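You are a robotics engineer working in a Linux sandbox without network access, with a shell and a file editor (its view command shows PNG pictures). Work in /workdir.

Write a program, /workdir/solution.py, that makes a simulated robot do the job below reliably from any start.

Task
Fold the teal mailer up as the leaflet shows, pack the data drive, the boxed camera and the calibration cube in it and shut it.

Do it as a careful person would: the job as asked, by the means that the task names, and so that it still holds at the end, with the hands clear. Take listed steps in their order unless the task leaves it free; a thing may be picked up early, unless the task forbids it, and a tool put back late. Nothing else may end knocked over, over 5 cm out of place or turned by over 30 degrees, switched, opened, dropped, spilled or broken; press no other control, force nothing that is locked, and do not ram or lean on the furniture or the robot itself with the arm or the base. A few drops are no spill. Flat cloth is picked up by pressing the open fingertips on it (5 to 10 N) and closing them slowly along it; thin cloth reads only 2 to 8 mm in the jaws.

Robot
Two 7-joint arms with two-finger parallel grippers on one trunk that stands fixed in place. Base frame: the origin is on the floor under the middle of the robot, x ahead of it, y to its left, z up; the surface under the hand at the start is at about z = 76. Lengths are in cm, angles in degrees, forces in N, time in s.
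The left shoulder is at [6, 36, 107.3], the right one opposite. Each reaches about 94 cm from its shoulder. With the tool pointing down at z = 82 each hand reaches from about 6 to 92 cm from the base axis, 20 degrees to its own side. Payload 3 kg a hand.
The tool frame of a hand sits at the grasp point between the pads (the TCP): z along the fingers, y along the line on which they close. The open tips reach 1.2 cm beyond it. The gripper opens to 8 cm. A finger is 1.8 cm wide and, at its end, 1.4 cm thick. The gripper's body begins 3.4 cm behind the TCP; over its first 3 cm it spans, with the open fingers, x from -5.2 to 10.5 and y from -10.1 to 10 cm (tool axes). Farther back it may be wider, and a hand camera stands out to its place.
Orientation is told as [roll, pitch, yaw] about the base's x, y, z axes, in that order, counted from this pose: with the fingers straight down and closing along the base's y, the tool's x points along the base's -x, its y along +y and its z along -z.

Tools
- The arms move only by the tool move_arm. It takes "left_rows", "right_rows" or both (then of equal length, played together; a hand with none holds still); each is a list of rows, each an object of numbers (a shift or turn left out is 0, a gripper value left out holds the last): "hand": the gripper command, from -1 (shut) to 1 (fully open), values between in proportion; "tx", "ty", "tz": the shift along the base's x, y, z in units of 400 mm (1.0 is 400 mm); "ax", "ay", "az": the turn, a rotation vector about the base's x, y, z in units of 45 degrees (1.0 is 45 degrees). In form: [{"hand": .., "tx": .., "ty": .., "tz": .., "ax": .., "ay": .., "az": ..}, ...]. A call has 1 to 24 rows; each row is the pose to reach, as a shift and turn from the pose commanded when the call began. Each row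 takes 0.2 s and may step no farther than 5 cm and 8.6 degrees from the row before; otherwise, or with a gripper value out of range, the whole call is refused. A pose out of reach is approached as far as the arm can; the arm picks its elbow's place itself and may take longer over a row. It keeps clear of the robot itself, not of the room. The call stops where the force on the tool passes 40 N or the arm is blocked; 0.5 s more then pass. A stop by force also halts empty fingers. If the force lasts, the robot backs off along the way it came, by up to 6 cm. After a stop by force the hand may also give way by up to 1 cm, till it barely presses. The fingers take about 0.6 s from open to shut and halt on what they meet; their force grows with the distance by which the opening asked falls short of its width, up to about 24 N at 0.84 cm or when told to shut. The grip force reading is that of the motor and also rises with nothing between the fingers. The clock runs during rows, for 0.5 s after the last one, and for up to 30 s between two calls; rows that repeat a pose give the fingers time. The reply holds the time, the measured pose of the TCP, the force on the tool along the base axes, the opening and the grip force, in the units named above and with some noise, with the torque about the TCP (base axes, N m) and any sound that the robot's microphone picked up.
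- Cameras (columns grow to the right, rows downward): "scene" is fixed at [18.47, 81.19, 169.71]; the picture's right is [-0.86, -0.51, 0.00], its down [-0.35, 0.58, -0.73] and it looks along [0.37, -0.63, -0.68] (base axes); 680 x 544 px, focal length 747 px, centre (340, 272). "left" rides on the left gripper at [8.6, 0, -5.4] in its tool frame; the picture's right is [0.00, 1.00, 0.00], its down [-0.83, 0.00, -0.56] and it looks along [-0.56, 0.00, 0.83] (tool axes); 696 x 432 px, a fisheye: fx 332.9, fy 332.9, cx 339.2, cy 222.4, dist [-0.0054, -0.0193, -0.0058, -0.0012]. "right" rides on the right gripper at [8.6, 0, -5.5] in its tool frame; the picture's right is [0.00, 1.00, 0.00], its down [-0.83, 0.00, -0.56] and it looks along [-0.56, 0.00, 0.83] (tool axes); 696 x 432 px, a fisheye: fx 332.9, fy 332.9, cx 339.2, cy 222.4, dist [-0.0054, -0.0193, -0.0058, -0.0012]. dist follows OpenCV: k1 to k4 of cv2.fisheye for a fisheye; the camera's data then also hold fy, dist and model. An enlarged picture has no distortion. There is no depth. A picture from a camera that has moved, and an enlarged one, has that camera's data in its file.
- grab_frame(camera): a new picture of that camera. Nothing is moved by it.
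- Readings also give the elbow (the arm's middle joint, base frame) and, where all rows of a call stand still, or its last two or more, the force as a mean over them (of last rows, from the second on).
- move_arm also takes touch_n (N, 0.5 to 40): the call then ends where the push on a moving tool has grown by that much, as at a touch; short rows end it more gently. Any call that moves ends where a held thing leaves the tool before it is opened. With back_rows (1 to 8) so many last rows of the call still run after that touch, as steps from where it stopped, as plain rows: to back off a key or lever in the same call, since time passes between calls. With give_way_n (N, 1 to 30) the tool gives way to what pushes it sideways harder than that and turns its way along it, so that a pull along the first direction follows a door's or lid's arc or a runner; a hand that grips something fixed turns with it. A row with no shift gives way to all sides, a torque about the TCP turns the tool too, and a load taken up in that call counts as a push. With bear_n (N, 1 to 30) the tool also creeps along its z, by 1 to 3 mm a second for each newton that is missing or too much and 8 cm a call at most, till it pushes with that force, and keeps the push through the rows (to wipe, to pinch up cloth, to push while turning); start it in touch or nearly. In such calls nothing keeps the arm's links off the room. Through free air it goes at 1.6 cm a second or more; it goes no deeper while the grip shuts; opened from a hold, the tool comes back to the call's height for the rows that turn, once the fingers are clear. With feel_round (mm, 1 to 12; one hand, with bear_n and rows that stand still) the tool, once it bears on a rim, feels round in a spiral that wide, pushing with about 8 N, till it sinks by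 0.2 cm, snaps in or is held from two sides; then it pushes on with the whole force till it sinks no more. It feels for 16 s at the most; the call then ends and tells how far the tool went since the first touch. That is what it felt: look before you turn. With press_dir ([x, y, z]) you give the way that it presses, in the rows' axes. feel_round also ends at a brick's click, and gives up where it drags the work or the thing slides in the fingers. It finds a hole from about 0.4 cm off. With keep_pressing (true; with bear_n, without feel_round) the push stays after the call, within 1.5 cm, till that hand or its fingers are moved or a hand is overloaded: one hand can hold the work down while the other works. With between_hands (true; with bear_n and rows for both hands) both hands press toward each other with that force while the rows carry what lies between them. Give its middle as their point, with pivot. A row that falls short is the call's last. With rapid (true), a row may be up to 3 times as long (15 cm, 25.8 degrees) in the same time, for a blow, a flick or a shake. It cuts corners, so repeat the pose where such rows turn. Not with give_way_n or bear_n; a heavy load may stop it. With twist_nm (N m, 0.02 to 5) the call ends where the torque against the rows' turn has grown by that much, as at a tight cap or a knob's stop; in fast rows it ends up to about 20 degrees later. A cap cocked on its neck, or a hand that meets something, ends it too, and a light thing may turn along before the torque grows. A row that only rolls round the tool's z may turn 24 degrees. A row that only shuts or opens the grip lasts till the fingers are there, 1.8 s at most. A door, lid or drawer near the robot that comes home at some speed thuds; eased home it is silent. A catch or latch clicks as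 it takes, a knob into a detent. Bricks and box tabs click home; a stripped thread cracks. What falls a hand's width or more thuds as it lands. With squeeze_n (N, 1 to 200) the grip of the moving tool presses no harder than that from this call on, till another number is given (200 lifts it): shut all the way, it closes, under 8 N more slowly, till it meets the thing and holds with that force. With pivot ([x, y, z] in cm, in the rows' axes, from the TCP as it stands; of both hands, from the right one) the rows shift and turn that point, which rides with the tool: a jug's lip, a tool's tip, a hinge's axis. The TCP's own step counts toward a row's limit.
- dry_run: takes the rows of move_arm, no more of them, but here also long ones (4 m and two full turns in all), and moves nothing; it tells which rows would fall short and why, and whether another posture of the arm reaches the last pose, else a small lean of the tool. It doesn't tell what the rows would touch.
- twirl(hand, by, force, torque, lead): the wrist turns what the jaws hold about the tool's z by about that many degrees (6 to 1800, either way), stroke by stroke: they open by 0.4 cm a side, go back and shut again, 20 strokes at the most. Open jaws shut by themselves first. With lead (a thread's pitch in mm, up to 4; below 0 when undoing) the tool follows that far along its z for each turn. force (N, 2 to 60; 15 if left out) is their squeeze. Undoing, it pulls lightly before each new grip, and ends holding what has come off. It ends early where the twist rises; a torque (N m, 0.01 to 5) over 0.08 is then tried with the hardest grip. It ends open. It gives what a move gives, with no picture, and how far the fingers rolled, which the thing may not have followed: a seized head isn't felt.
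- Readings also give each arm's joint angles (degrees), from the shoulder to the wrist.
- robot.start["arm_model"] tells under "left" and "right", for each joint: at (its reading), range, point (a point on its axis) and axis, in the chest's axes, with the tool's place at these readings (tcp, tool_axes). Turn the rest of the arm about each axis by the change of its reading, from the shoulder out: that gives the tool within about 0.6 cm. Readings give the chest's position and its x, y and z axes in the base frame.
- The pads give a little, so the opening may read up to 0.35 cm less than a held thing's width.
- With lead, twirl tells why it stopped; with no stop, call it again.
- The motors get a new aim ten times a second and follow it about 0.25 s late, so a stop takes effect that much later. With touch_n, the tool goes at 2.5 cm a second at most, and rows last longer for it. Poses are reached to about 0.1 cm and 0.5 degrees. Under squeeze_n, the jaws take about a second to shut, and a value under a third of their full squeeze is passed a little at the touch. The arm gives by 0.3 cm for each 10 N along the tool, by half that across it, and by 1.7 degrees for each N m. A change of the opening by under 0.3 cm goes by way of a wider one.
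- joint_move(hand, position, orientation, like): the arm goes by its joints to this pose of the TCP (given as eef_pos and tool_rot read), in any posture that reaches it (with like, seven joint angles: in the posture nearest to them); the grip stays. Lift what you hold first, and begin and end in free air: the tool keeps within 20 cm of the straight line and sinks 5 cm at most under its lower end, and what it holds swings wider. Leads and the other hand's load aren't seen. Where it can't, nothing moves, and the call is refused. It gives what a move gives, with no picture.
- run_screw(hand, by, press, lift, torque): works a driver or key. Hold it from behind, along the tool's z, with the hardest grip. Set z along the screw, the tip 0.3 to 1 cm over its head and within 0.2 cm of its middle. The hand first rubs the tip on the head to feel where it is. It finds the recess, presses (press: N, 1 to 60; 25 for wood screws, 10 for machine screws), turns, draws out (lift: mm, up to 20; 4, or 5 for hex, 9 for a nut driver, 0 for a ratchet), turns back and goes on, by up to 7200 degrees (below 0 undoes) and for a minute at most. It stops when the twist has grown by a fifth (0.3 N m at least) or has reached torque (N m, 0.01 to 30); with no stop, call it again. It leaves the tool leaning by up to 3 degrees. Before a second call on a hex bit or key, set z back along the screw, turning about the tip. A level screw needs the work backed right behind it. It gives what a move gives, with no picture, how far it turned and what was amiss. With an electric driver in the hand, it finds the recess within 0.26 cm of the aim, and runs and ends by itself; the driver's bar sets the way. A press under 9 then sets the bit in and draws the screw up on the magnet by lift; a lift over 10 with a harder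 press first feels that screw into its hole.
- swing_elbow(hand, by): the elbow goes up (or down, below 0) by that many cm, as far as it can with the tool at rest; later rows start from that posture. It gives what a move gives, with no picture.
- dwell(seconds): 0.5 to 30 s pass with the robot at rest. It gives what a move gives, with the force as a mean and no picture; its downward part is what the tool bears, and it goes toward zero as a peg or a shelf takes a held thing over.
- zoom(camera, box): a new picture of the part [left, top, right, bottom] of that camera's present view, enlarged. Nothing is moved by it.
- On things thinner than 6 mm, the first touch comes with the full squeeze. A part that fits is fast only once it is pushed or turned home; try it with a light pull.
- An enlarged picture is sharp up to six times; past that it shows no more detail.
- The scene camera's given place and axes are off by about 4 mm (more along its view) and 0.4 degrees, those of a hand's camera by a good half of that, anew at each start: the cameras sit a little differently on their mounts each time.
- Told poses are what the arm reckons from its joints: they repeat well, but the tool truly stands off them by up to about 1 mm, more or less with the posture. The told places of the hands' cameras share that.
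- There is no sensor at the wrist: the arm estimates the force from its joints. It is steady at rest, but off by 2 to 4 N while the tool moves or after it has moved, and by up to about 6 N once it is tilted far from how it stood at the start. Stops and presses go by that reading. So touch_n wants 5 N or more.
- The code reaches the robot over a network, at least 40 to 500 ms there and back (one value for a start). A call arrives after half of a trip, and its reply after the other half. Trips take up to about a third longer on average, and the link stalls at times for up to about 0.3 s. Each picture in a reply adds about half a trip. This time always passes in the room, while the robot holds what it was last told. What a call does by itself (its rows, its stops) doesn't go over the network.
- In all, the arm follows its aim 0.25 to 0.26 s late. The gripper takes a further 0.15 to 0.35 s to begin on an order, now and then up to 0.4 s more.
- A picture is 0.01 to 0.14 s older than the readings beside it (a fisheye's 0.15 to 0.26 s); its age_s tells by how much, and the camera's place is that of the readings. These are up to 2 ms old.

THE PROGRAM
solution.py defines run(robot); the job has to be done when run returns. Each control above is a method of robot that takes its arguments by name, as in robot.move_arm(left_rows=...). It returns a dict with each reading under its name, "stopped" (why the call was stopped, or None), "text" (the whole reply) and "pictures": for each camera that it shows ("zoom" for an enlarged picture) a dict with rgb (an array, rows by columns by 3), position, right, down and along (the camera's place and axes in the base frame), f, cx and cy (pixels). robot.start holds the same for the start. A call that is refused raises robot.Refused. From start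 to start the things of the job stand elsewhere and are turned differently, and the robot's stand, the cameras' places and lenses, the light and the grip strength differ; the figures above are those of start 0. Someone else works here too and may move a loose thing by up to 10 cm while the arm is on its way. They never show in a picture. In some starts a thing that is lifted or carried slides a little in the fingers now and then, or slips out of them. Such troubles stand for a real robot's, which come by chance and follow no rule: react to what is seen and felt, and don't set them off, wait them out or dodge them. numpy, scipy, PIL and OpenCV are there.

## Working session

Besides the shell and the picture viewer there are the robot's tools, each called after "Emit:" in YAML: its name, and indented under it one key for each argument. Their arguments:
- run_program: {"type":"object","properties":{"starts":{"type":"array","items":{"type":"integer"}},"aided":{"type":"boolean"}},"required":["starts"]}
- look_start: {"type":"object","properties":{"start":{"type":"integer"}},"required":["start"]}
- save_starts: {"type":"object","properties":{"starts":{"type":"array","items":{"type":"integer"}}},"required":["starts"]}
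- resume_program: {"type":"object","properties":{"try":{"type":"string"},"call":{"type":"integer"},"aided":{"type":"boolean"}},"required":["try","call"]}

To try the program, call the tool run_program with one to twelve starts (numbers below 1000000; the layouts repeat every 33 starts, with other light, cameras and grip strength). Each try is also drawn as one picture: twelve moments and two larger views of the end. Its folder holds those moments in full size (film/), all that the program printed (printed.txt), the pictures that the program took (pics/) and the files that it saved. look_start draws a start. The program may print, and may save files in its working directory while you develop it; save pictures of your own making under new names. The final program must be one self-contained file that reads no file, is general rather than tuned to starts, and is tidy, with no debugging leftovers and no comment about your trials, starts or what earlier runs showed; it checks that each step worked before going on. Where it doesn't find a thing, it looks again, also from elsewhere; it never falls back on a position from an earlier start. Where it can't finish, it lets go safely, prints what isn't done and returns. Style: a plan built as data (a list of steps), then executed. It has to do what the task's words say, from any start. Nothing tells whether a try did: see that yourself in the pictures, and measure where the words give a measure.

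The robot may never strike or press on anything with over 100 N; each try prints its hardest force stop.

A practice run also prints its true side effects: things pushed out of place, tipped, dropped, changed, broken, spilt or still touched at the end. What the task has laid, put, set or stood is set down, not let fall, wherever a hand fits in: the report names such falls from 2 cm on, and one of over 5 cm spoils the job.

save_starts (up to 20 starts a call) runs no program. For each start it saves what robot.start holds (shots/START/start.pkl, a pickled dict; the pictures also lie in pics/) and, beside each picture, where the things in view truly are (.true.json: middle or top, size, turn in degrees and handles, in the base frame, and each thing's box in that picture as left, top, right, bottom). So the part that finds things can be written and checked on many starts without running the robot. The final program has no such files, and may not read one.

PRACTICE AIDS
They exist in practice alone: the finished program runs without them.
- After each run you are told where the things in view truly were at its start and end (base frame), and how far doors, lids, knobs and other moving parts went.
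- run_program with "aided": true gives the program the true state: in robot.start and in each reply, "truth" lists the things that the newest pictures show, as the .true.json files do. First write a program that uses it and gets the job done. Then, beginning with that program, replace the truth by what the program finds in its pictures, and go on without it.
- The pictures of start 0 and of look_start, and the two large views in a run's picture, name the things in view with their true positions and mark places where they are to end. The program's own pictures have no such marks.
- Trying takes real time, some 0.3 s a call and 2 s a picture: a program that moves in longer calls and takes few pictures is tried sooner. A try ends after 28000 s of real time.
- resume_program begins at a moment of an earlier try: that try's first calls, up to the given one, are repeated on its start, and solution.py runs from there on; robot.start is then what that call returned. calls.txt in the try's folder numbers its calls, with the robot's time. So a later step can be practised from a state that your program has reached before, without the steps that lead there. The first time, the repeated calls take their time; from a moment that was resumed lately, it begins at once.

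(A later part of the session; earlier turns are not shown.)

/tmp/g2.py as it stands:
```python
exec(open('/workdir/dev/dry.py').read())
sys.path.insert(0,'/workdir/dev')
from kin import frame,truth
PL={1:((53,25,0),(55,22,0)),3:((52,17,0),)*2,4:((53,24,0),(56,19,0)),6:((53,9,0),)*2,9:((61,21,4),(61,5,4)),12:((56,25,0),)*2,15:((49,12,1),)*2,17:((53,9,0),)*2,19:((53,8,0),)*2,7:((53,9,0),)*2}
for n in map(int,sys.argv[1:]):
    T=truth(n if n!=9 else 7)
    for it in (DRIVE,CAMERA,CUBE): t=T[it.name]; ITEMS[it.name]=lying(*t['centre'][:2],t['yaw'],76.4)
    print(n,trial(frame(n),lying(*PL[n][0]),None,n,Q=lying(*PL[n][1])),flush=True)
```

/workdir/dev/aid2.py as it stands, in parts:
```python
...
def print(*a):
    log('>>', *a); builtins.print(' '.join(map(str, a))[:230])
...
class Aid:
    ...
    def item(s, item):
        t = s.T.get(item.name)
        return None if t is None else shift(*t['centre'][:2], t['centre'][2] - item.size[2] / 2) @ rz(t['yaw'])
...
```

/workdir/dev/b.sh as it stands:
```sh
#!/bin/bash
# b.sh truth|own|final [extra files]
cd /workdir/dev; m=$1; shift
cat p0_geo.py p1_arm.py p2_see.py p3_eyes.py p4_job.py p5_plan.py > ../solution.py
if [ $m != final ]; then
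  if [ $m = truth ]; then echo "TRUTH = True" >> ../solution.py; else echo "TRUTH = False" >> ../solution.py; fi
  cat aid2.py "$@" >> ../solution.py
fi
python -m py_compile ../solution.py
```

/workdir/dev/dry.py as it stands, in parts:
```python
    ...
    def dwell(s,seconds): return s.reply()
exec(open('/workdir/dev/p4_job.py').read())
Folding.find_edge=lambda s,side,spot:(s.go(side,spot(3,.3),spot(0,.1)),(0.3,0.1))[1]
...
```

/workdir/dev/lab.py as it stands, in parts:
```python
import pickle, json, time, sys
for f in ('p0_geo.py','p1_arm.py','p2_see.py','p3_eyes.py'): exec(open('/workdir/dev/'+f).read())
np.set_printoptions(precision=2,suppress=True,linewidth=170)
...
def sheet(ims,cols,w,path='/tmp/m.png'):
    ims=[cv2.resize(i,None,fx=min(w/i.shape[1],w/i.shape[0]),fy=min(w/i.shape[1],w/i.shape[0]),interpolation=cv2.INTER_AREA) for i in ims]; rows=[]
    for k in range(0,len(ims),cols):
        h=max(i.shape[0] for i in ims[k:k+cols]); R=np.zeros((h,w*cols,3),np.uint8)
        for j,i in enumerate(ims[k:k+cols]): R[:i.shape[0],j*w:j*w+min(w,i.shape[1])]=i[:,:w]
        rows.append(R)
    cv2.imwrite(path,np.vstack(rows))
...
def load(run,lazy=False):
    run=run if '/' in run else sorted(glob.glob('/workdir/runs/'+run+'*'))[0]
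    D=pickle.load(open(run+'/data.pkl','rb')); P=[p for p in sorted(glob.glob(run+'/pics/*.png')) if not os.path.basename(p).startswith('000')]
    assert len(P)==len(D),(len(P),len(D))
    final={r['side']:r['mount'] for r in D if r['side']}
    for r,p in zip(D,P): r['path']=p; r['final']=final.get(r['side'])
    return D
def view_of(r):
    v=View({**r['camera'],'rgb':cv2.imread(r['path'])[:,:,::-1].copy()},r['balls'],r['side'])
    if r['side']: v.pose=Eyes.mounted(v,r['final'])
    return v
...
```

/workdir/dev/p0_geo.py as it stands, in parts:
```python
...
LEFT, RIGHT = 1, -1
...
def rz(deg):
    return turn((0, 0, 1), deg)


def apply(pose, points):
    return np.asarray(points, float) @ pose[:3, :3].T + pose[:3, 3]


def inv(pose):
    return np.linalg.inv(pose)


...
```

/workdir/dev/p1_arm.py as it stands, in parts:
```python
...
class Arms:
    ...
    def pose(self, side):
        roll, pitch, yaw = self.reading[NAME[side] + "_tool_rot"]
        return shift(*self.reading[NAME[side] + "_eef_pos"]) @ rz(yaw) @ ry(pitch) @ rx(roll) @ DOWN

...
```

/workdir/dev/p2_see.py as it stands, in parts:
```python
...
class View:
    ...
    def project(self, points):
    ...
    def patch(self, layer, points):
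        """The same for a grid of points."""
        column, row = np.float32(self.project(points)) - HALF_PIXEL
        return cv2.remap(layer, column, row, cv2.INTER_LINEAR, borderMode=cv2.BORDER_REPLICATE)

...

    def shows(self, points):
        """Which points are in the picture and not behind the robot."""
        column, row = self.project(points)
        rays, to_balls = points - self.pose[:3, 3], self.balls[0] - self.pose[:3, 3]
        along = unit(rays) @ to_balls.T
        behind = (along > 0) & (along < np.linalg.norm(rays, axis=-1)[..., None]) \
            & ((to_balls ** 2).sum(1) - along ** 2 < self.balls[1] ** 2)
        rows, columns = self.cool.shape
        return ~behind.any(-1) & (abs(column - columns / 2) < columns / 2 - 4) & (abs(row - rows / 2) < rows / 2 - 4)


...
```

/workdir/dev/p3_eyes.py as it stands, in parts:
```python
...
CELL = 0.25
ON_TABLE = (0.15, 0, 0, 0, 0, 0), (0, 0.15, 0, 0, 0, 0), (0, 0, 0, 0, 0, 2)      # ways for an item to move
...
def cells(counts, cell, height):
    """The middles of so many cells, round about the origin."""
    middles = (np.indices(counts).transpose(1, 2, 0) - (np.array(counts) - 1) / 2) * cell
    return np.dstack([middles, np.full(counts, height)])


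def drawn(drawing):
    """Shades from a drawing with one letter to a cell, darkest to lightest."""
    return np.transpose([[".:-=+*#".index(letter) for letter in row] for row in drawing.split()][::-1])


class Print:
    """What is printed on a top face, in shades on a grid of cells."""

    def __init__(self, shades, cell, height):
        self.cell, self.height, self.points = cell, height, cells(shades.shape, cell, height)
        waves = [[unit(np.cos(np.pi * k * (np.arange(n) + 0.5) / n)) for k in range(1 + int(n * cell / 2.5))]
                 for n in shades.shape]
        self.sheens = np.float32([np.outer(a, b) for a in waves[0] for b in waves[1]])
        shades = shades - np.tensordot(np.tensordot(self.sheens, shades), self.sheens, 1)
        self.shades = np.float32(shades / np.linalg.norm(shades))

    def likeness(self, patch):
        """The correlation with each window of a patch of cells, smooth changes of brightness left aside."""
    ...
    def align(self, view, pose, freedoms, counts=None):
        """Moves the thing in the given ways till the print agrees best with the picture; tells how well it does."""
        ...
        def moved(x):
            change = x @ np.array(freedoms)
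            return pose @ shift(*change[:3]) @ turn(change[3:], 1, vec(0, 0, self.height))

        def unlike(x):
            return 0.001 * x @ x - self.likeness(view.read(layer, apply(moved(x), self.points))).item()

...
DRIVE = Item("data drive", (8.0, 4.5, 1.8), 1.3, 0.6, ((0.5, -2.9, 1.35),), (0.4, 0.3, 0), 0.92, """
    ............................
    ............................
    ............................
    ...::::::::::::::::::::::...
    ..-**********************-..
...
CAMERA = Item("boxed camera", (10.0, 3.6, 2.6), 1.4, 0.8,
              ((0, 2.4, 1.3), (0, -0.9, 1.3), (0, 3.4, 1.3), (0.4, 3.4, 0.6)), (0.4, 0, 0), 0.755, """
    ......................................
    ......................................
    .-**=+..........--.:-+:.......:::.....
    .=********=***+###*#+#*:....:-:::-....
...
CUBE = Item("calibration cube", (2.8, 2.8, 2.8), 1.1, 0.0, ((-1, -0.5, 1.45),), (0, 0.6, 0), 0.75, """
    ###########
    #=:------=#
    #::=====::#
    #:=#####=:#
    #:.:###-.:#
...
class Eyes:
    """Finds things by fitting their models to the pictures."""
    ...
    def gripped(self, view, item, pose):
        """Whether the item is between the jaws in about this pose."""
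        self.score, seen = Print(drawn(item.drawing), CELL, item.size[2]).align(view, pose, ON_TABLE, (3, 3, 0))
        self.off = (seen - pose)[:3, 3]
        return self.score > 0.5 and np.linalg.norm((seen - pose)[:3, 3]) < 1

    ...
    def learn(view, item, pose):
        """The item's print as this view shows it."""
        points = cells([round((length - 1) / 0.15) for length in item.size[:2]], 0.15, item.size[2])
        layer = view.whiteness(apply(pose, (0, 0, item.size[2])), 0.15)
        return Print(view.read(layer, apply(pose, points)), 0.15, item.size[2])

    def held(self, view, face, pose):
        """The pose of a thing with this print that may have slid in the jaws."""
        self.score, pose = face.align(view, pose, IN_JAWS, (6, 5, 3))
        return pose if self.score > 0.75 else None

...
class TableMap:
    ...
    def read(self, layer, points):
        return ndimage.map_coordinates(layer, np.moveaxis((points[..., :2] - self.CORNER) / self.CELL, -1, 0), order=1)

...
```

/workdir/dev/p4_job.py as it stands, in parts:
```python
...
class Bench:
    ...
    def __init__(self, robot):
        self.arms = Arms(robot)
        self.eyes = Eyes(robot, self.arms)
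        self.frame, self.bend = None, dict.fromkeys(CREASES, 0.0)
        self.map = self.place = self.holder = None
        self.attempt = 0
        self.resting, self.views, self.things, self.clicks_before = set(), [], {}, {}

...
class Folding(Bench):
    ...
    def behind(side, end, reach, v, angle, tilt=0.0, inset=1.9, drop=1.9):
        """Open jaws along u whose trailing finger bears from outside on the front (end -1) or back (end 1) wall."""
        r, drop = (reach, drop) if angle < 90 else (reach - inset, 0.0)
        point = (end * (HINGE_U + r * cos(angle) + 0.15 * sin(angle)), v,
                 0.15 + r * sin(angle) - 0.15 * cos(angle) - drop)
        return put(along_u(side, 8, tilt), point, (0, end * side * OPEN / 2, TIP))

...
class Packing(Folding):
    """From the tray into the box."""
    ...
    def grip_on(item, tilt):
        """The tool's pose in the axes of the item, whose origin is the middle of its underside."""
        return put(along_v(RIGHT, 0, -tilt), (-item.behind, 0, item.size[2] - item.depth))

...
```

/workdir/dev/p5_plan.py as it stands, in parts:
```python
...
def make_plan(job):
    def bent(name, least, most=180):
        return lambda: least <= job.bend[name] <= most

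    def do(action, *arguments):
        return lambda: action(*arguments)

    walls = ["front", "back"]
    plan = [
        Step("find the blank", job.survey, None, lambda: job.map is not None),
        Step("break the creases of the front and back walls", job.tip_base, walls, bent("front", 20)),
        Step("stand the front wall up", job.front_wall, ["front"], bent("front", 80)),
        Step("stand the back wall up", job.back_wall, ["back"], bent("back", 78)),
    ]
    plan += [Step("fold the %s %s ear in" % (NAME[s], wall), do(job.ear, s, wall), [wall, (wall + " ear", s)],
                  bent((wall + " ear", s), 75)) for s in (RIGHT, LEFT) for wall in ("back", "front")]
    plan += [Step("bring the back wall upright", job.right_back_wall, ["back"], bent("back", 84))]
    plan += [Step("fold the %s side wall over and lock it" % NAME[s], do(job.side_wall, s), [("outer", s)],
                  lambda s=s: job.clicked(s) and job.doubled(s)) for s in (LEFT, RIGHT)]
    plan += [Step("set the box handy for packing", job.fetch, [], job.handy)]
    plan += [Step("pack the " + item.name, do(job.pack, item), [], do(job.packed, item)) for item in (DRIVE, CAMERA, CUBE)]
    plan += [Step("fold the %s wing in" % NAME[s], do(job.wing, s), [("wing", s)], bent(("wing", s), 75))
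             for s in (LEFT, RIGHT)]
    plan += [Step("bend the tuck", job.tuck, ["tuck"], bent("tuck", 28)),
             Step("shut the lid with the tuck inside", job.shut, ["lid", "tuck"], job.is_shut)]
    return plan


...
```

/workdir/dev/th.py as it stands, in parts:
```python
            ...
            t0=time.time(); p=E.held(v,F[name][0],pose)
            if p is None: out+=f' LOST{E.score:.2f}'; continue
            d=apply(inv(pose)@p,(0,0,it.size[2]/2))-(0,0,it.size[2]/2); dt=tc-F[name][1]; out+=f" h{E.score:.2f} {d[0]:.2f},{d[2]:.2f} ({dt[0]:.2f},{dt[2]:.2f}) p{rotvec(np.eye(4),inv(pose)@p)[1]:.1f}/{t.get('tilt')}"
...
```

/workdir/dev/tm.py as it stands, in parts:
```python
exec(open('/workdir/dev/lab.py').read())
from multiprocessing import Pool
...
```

```bash
cd /workdir/dev; export OMP_NUM_THREADS=1; python - <<'E'
s=open('p3_eyes.py').read()
def rep(a,b,n=1):
    global s
    assert s.count(a)==n,(a,s.count(a))
    s=s.replace(a,b)
rep('''    def __init__(self, shades, cell, height):
        self.cell, self.height, self.points = cell, height, cells(shades.shape, cell, height)
''','''    def __init__(self, shades, cell, height, part=slice(None)):
        self.cell, self.height = cell, height
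        self.points, shades = cells(shades.shape, cell, height)[part], shades[part]
''')
rep('''        self.score, seen = Print(drawn(item.drawing), CELL, item.size[2]).align(view, pose, ON_TABLE, (3, 3, 0))
''','''        shades = drawn(item.drawing)
        part = view.frames(apply(pose, cells(shades.shape, CELL, item.size[2])), 20).all(1)
        self.score, seen = Print(shades, CELL, item.size[2], part).align(view, pose, ON_TABLE, (3, 3, 0))
''')
rep('''        points = cells([round((length - 1) / 0.15) for length in item.size[:2]], 0.15, item.size[2])
''','''        points = apply(pose, cells([round((length - 1) / 0.15) for length in item.size[:2]], 0.15, item.size[2]))
''')
rep('''        return Print(view.read(layer, apply(pose, points)), 0.15, item.size[2])
''','''        return Print(view.read(layer, points), 0.15, item.size[2], view.frames(points, 20).all(1))
''')
open('p3_eyes.py','w').write(s)
s=open('p2_see.py').read()
rep('''    def shows(self, points):
        """Which points are in the picture and not behind the robot."""
        column, row = self.project(points)
''','''    def frames(self, points, margin):
        """Which points are in the picture, so many pixels from its rim."""
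        (column, row), (rows, columns) = self.project(points), self.cool.shape
        return (abs(column - columns / 2) < columns / 2 - margin) & (abs(row - rows / 2) < rows / 2 - margin)

    def shows(self, points):
        """Which points are in the picture and not behind the robot."""
''')
rep('''        rows, columns = self.cool.shape
        return ~behind.any(-1) & (abs(column - columns / 2) < columns / 2 - 4) & (abs(row - rows / 2) < rows / 2 - 4)
''','''        return ~behind.any(-1) & self.frames(points, 4)
''')
open('p2_see.py','w').write(s)
E
cat > th2.py <<'E'
exec(open('/workdir/dev/lab.py').read())
exec(open('/workdir/dev/p4_job.py').read())
E=Eyes(None,None)
for run in sorted(sum([glob.glob('/workdir/runs/'+a+'*') for a in sys.argv[1:]],[])):
    out=run[-7:]; D=load(run)
    for i,r in enumerate(D):
        if not r['step'].startswith('pack the'): continue
        it=[x for x in(DRIVE,CAMERA,CUBE) if x.name in r['step']][0]; tool=r['tools'][RIGHT]
        if r['by'][1]=='pick' and tool[2,3]<80.5:
            t=r['things'][it.name]; v=view_of(r)
            tilt=min((0,6,12,18),key=lambda k:-(tool@inv(Packing.grip_on(it,k)))[2,2]); grip=Packing.grip_on(it,tilt); pose=tool@inv(grip)
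            best=[]
            for spin in range(0,360,90 if it is CUBE else 180):
                E.gripped(v,it,pose@rz(-spin)); best.append((E.score,spin,np.linalg.norm(E.off)))
            best.sort(); face=E.learn(v,it,pose); tc=apply(inv(pose),t['centre'])
            out+=f" |{it.name[-4]} t{tilt} s{best[-1][1]} g{best[-1][0]:.2f}/{best[-2][0]:.2f} {best[-1][2]:.2f} n{len(face.points)}"
        elif r['by'][1]=='seat':
            v=view_of(r); pose=tool@inv(grip); p=E.held(v,face,pose); t=r['things'][it.name]
            if p is None: out+=f' LOST{E.score:.2f}'; continue
            d=apply(inv(pose)@p,(0,0,it.size[2]/2))-(0,0,it.size[2]/2); dt=apply(inv(pose),t['centre'])-tc; e=d-dt
            out+=f" h{E.score:.2f} e{e[0]:.1f},{e[2]:.1f}".replace('-0.0','0').replace('0.0','0')
    print(out)
E
python th2.py 065 066 | cut -c1-330
```

```text
_start0 |r t0 s0 g0.98/0.98 0.16 n42 |r t0 s180 g0.98/0.98 0.12 n42 h0.97 e0.1,0 h0.97 e0,0 |m t0 s0 g0.93/0.26 0.09 n46 h0.98 e-0.1,0 h0.94 e0.1,-0.1 |c t0 s0 g0.89/0.78 0.10 n12 h1.00 e0,0 h0.99 e0.2,0
start11 |r t0 s0 g0.97/0.97 0.03 n44 h0.98 e0.1,0 h0.98 e0,0 |m t0 s0 g0.89/0.28 0.04 n48 h0.98 e0.1,0 h0.93 e0,0.1 |c t0 s0 g0.85/0.74 0.06 n12 h0.99 e-0.1,0 h0.99 e-0.1,0
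start13 |r t0 s0 g0.97/0.97 0.12 n47 h0.99 e0,0 h0.98 e0,-0.1 |m t0 s0 g0.82/0.33 0.13 n52 h0.89 e-0.1,0.1 h0.81 e-0.1,0 |c t0 s0 g0.91/0.79 0.13 n12 h0.98 e0,0 h0.97 e0.1,0
start14 |r t0 s0 g0.99/0.99 0.15 n47 |r t0 s0 g0.99/0.99 0.15 n46 h0.96 e-0.4,0.1 h0.98 e-0.4,0.2 |m t0 s180 g0.85/0.33 0.17 n50 h0.90 e-0.1,0 h0.82 e-0.2,0 |c t0 s180 g0.85/0.79 0.15 n12 h0.92 e0.2,-0.2 h0.95 e0,-0.2
start16 |r t0 s0 g0.99/0.99 0.13 n39 h0.99 e-0.1,0 h0.99 e-0.1,0 |m t0 s0 g0.89/0.36 0.09 n43 h0.95 e0,0 h0.91 e0,0 |c t0 s270 g0.87/0.75 0.04 n12 h0.99 e-0.1,0 h0.98 e0.1,0 h1.00 e0,0 h0.99 e0.1,-0.1 |c t0 s270 g0.86/0.75 0.06 n12 h0.99 e0.1,-0.1 h0.99 e0,0 h0.99 e-0.1,0 h0.99 e0.1,-0.1 |c t0 s270 g0.85/0.74 0.09 n12 h0.99 e0.1
start17 |r t0 s180 g0.98/0.98 0.08 n44 h0.98 e0,0 h0.98 e-0.1,0.1 |m t0 s180 g0.93/0.24 0.05 n48 h0.90 e-0.1,0 h0.96 e-0.1,0 |c t0 s270 g0.92/0.79 0.13 n12 h0.94 e0,0 h0.93 e-0.1,0
start18 |r t0 s180 g0.98/0.98 0.04 n42 h0.92 e-0.1,0 h0.95 e-0.1,0 |m t0 s0 g0.87/0.29 0.18 n45 h0.82 e0.1,-0.1 h0.87 e0,0 |c t0 s270 g0.90/0.77 0.14 n12 h0.93 e0,0 h1.00 e0,-0.1
start19 |r t0 s0 g0.98/0.98 0.19 n44 h0.99 e0,0 h0.98 e0,0 |m t0 s0 g0.91/0.31 0.20 n48 h0.92 e-0.2,0.1 h0.91 e0,0.1 |c t0 s0 g0.90/0.80 0.27 n12 h0.97 e0.1,-0.1 h0.94 e0.4,-0.3
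_start3 |r t0 s0 g0.96/0.96 0.24 n45 h0.96 e0,0 h0.96 e0,0.1 |m t0 s0 g0.92/0.25 0.23 n48 h0.97 e0,0 h0.94 e0.1,0 |c t0 s0 g0.91/0.79 0.22 n12 h0.99 e0.1,-0.1 h0.98 e0,0 h0.96 e0.1,-0.1 h0.99 e0,0 |c t0 s0 g0.88/0.77 0.19 n12 h0.98 e0.1,0 h0.95 e0.1,-0.1
start34 |r t0 s0 g0.95/0.95 0.19 n47 |r t0 s0 g0.70/0.70 0.39 n47 h0.97 e0,0 h0.96 e-0.1,0.1 |m t0 s0 g0.90/0.23 0.23 n53 h0.94 e0,0 h0.96 e0.1,0 |c t0 s0 g0.82/0.72 0.18 n12 h0.99 e0.1,-0.1 h0.97 e0.3,-0.2
start36 |r t0 s0 g0.97/0.97 0.10 n47 h0.98 e0.1,-0.1 h0.98 e0.1,0 |m t0 s0 g0.89/0.26 0.10 n53 h0.98 e0,0 h0.92 e0,0 |c t0 s0 g0.92/0.80 0.10 n12 h0.99 e0,0 h0.99 e0,0
start39 |r t0 s180 g0.98/0.98 0.08 n39 h0.99 e-0.1,0.1 h0.98 e-0.1,0 |m t0 s180 g0.78/0.18 0.16 n42 |m t0 s180 g0.79/0.18 0.19 n42 LOST0.70 LOST0.70 |c t0 s270 g0.88/0.76 0.07 n12 h0.97 e0,0 h0.97 e-0.1,0.1
start42 |r t0 s180 g0.96/0.96 0.07 n47 h0.98 e0,0 h0.96 e0,0 |m t0 s0 g0.91/0.25 0.07 n52 h0.99 e0,0 h0.91 e0,0 |c t0 s0 g0.80/0.70 0.13 n12 h0.96 e0.2,-0.1 h0.95 e0.1,-0.1
start45
start48 |r t0 s180 g0.99/0.99 0.12 n47 h0.98 e-0.1,0 h0.99 e0,0 |m t0 s0 g0.95/0.30 0.08 n52 h0.92 e0,0 h0.96 e0.1,0 |c t0 s270 g0.93/0.80 0.16 n12 h0.95 e0.1,0 h0.92 e-0.1,0
start49 |r t0 s0 g0.99/0.99 0.11 n40 h0.99 e0.1,0.1 h0.99 e0.1,0 |m t0 s0 g0.89/0.32 0.08 n43 h0.94 e0.2,-0.1 h0.91 e0.2,0 |c t0 s270 g0.87/0.76 0.12 n12 h0.98 e0,0 h0.99 e0,0
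start52 |r t0 s180 g0.98/0.98 0.16 n47 h0.98 e0,0 h0.99 e0,0 |m t0 s0 g0.91/0.26 0.11 n59 h0.98 e0,0 h0.95 e0.1,-0.1 |c t0 s0 g0.92/0.81 0.12 n12 h0.97 e-0.1,0 h0.94 e0.1,-0.2
```

```bash
cd /workdir/dev; python - <<'E'
exec(open('/workdir/dev/lab.py').read())
D=load('066_start39'); ims=[]
for i,r in enumerate(D):
    if 'camera' in r['step'] and (r['by'][1]=='seat' or r['by'][1]=='pick' and r['tools'][RIGHT][2,3]<80.5):
        ims.append(cv2.imread(r['path'])[130:,150:550]); print(i,r['camera']['cy'],r['camera']['cx'])
sheet(ims[1:],3,400)
E
```

```text
47 222.4 339.2
52 222.4 339.2
53 222.4 339.2
55 222.4 339.2
```

View /tmp/m.png

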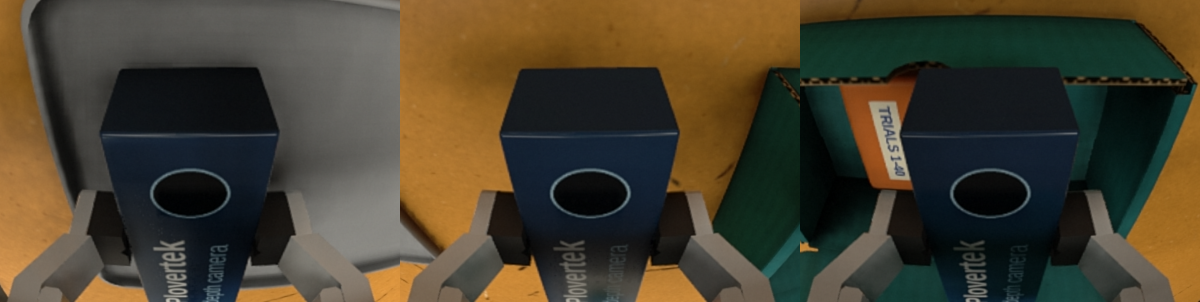

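```bash
cd /workdir/dev; export OMP_NUM_THREADS=1; python - <<'E'
s=open('p3_eyes.py').read()
def rep(a,b,n=1):
    global s
    assert s.count(a)==n,(a,s.count(a))
    s=s.replace(a,b)
rep("self.likeness(view.read(layer, apply(moved(x), self.points)))","self.likeness(view.patch(layer, apply(moved(x), self.points)))")
rep("item.size[2])), 20).all(1)","item.size[2])), 8).all(1)")
rep("Print(view.read(layer, points), 0.15, item.size[2], view.frames(points, 20).all(1))","Print(view.patch(layer, points), 0.15, item.size[2], view.frames(points, 4).all(1))")
rep("return pose if self.score > 0.75 else None","return pose if self.score > 0.62 else None")
open('p3_eyes.py','w').write(s)
E
python th2.py 065 066 | sed 's/|c.*//; s/t0 //g' | cut -c1-230
```

```text
_star|r s180 g0.97/0.97 0.18 n47 |r s0 g0.97/0.97 0.14 n47 h0.97 e0.1,0 h0.97 e0,0 |m s0 g0.92/0.24 0.09 n58 h0.98 e-0.1,0 h0.94 e0.1,-0.1 
start11 |r s0 g0.96/0.96 0.03 n47 h0.98 e0.1,0 h0.98 e0,0 |m s0 g0.87/0.23 0.04 n60 h0.98 e0,0 h0.92 e0,0.1 
start13 |r s0 g0.97/0.97 0.11 n47 h0.99 e0,0 h0.98 e0,-0.1 |m s0 g0.80/0.29 0.13 n60 h0.90 e-0.1,0.1 h0.82 e0,0 
start14 |r s180 g0.99/0.99 0.15 n47 |r s0 g0.99/0.99 0.15 n47 h0.96 e-0.4,0.1 h0.98 e-0.4,0.2 |m s180 g0.83/0.33 0.17 n60 h0.90 e-0.1,0 h0.81 e-0.2,0 
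start16 |r s0 g0.97/0.97 0.11 n47 h0.99 e-0.1,-0.1 h0.99 e-0.1,0 |m s0 g0.88/0.35 0.09 n55 h0.96 e-0.1,0 h0.90 e0,0 
start17 |r s0 g0.98/0.98 0.09 n47 h0.98 e0,0 h0.98 e-0.1,0.1 |m s180 g0.92/0.27 0.04 n60 h0.89 e-0.1,0 h0.97 e-0.1,0 
start18 |r s180 g0.98/0.98 0.04 n47 h0.93 e-0.1,0 h0.95 e-0.1,0 |m s0 g0.85/0.25 0.18 n57 h0.81 e0.1,-0.1 h0.85 e0,0 
start19 |r s180 g0.97/0.97 0.20 n47 h0.99 e0,0 h0.98 e0,0 |m s0 g0.89/0.26 0.19 n60 h0.91 e-0.2,0.1 h0.87 e0,0.1 
_start3 |r s180 g0.95/0.95 0.26 n47 h0.96 e0,0 h0.96 e0,0.1 |m s0 g0.91/0.23 0.23 n60 h0.97 e0,0 h0.93 e0.1,0 
start34 |r s180 g0.95/0.95 0.19 n47 |r s180 g0.70/0.70 0.39 n47 h0.97 e0,0 h0.96 e-0.1,0.1 |m s0 g0.88/0.21 0.23 n60 h0.93 e0,0 h0.96 e0.1,0 
start36 |r s180 g0.97/0.97 0.10 n47 h0.98 e0.1,-0.1 h0.98 e0.1,0 |m s0 g0.85/0.22 0.10 n60 h0.98 e0,0 h0.92 e0,0 
start39 |r s0 g0.96/0.96 0.11 n47 h0.99 e-0.1,0 h0.98 e-0.1,0 |m s180 g0.78/0.17 0.16 n53 |m s180 g0.79/0.17 0.19 n54 h0.69 e0.3,-0.1 h0.73 e0.4,-0.2 
start42 |r s0 g0.96/0.96 0.07 n47 h0.98 e0,0 h0.96 e0,0 |m s0 g0.88/0.21 0.07 n60 h0.99 e0,0 h0.91 e0,0 
start45
start48 |r s0 g0.99/0.99 0.12 n47 h0.98 e-0.1,0 h0.99 e0,0 |m s0 g0.92/0.27 0.07 n60 h0.91 e0,0 h0.96 e0,0 
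start49 |r s0 g0.97/0.97 0.14 n47 h0.99 e0.1,0.1 h0.98 e0.1,0 |m s0 g0.88/0.33 0.08 n55 h0.94 e0.2,-0.1 h0.90 e0.2,0 
start52 |r s180 g0.98/0.98 0.16 n47 h0.98 e0,0 h0.99 e0,0 |m s0 g0.91/0.23 0.12 n60 h0.98 e0,0 h0.95 e0.1,-0.1 
```

```bash
cd /workdir/dev; export OMP_NUM_THREADS=1; ./b.sh own; cat g2.py | head -40
```

```text
exec(open('/workdir/dev/dry.py').read())
import glob
from multiprocessing import Pool
def one(n):
    run=sorted(glob.glob(f'/workdir/runs/06[0-3]_start{n}'))[-1]
    S=pickle.load(open(run+'/states.pkl','rb')); st=[v for k,v in S.items() if 'break' in k][0]
    M=TableMap.__new__(TableMap); M.__dict__.update(st['map']); F=st['aid'][2]; t=time.time(); P=M.best_place(F,BLANK); t=time.time()-t; Q=M.best_place(P,BOX)
    off=inv(Q)@P
    if not(np.linalg.norm(off[:2,3])>3.5 or abs(heading(off))>7): Q=P
    T={}
    for f in glob.glob(f'/workdir/shots/{n}/pics/*.true.json'): T.update({t['name']:t for t in json.load(open(f))['things']})
    for it in (DRIVE,CAMERA,CUBE): x=T[it.name]; ITEMS[it.name]=lying(*x['centre'][:2],x['yaw'],76.4)
    f=lambda P:'(%.0f,%.0f,%.0f)'%(*P[:2,3],heading(P))
    return f'{n} {f(F)}{f(P)}{f(Q)} {t:.1f}s'+trial(F,P,ONLY,n,THR,Q=Q),mapim(M,[(F,(0,255,0)),(P,(0,255,255))])
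def mapim(M,frames=(),pts=None):
    im=np.dstack([np.clip(M.room*25,0,255),np.clip(M.inward*60,0,120),(M.room==0)*200]).astype(np.uint8); im=cv2.resize(im,None,fx=1.2,fy=1.2)
    for F,col in frames:
        for _,_,_,o in PANELS.values():
            c=(apply(F,[(*p,0) for p in o])[:,:2]-M.CORNER)/M.CELL*1.2; cv2.polylines(im,[c[:,::-1].astype(np.int32)],True,col,1)
    return im[::-1,::-1][10:-10,:290].copy()
ONLY=None; THR=0.55
if __name__=='__main__':
    N=list(map(int,sys.argv[1:])) or range(19); ims=[]
    with Pool(2) as p:
        for s,im in p.imap(one,N): print(s,flush=True); ims.append(im)
    while len(ims)%5: ims.append(ims[0]*0)
    cv2.imwrite('/tmp/m.png',np.vstack([np.hstack(ims[i:i+5]) for i in range(0,len(ims),5)]))
```

```bash
cd /workdir/dev; export OMP_NUM_THREADS=1; timeout 500 python g2.py 0 3 6 9 12 15 16 19 2>&1 | cut -c1-250
```

```text
0 (55,1,-16)(53,9,0)(53,9,0) 1.1s sLr:arm0.6 sRl:arm0.6
3 (59,31,-23)(52,17,0)(52,17,0) 1.2s sLr:arm0.6 sRl:arm0.6
6 (43,12,5)(52,10,0)(52,10,0) 1.1s tipl:lim0.8 ebLl:lim0.6 sLr:arm0.6 sRl:arm0.6 pcr:lim1.0,q60.6
9 (64,15,5)(61,18,4)(60,9,0) 1.0s sLr:arm0.6 sRl:arm0.6
12 (67,30,4)(55,23,0)(55,23,0) 1.2s tipr:,sp0.4 sLr:arm0.6 sRl:arm0.6
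15 (49,12,1)(49,6,0)(49,6,0) 1.1s sLr:arm0.6 sRl:arm0.6
16 (60,7,-8)(53,9,0)(53,9,0) 1.1s sLr:arm0.6 sRl:arm0.6
multiprocessing.pool.RemoteTraceback: 
"""
Traceback (most recent call last):
  File "/workdir/dev/g2.py", line 5, in one
    run=sorted(glob.glob(f'/workdir/runs/06[0-3]_start{n}'))[-1]
        ~~~~~~~~~~~~~~~~~~~~~~~~~~~~~~~~~~~~~~~~~~~~~~~~~~~~^^^^
IndexError: list index out of range
"""

The above exception was the direct cause of the following exception:

Traceback (most recent call last):
  File "/workdir/dev/g2.py", line 25, in <module>
    for s,im in p.imap(one,N): print(s,flush=True); ims.append(im)
                ~~~~~~^^^^^^^
IndexError: list index out of range
```

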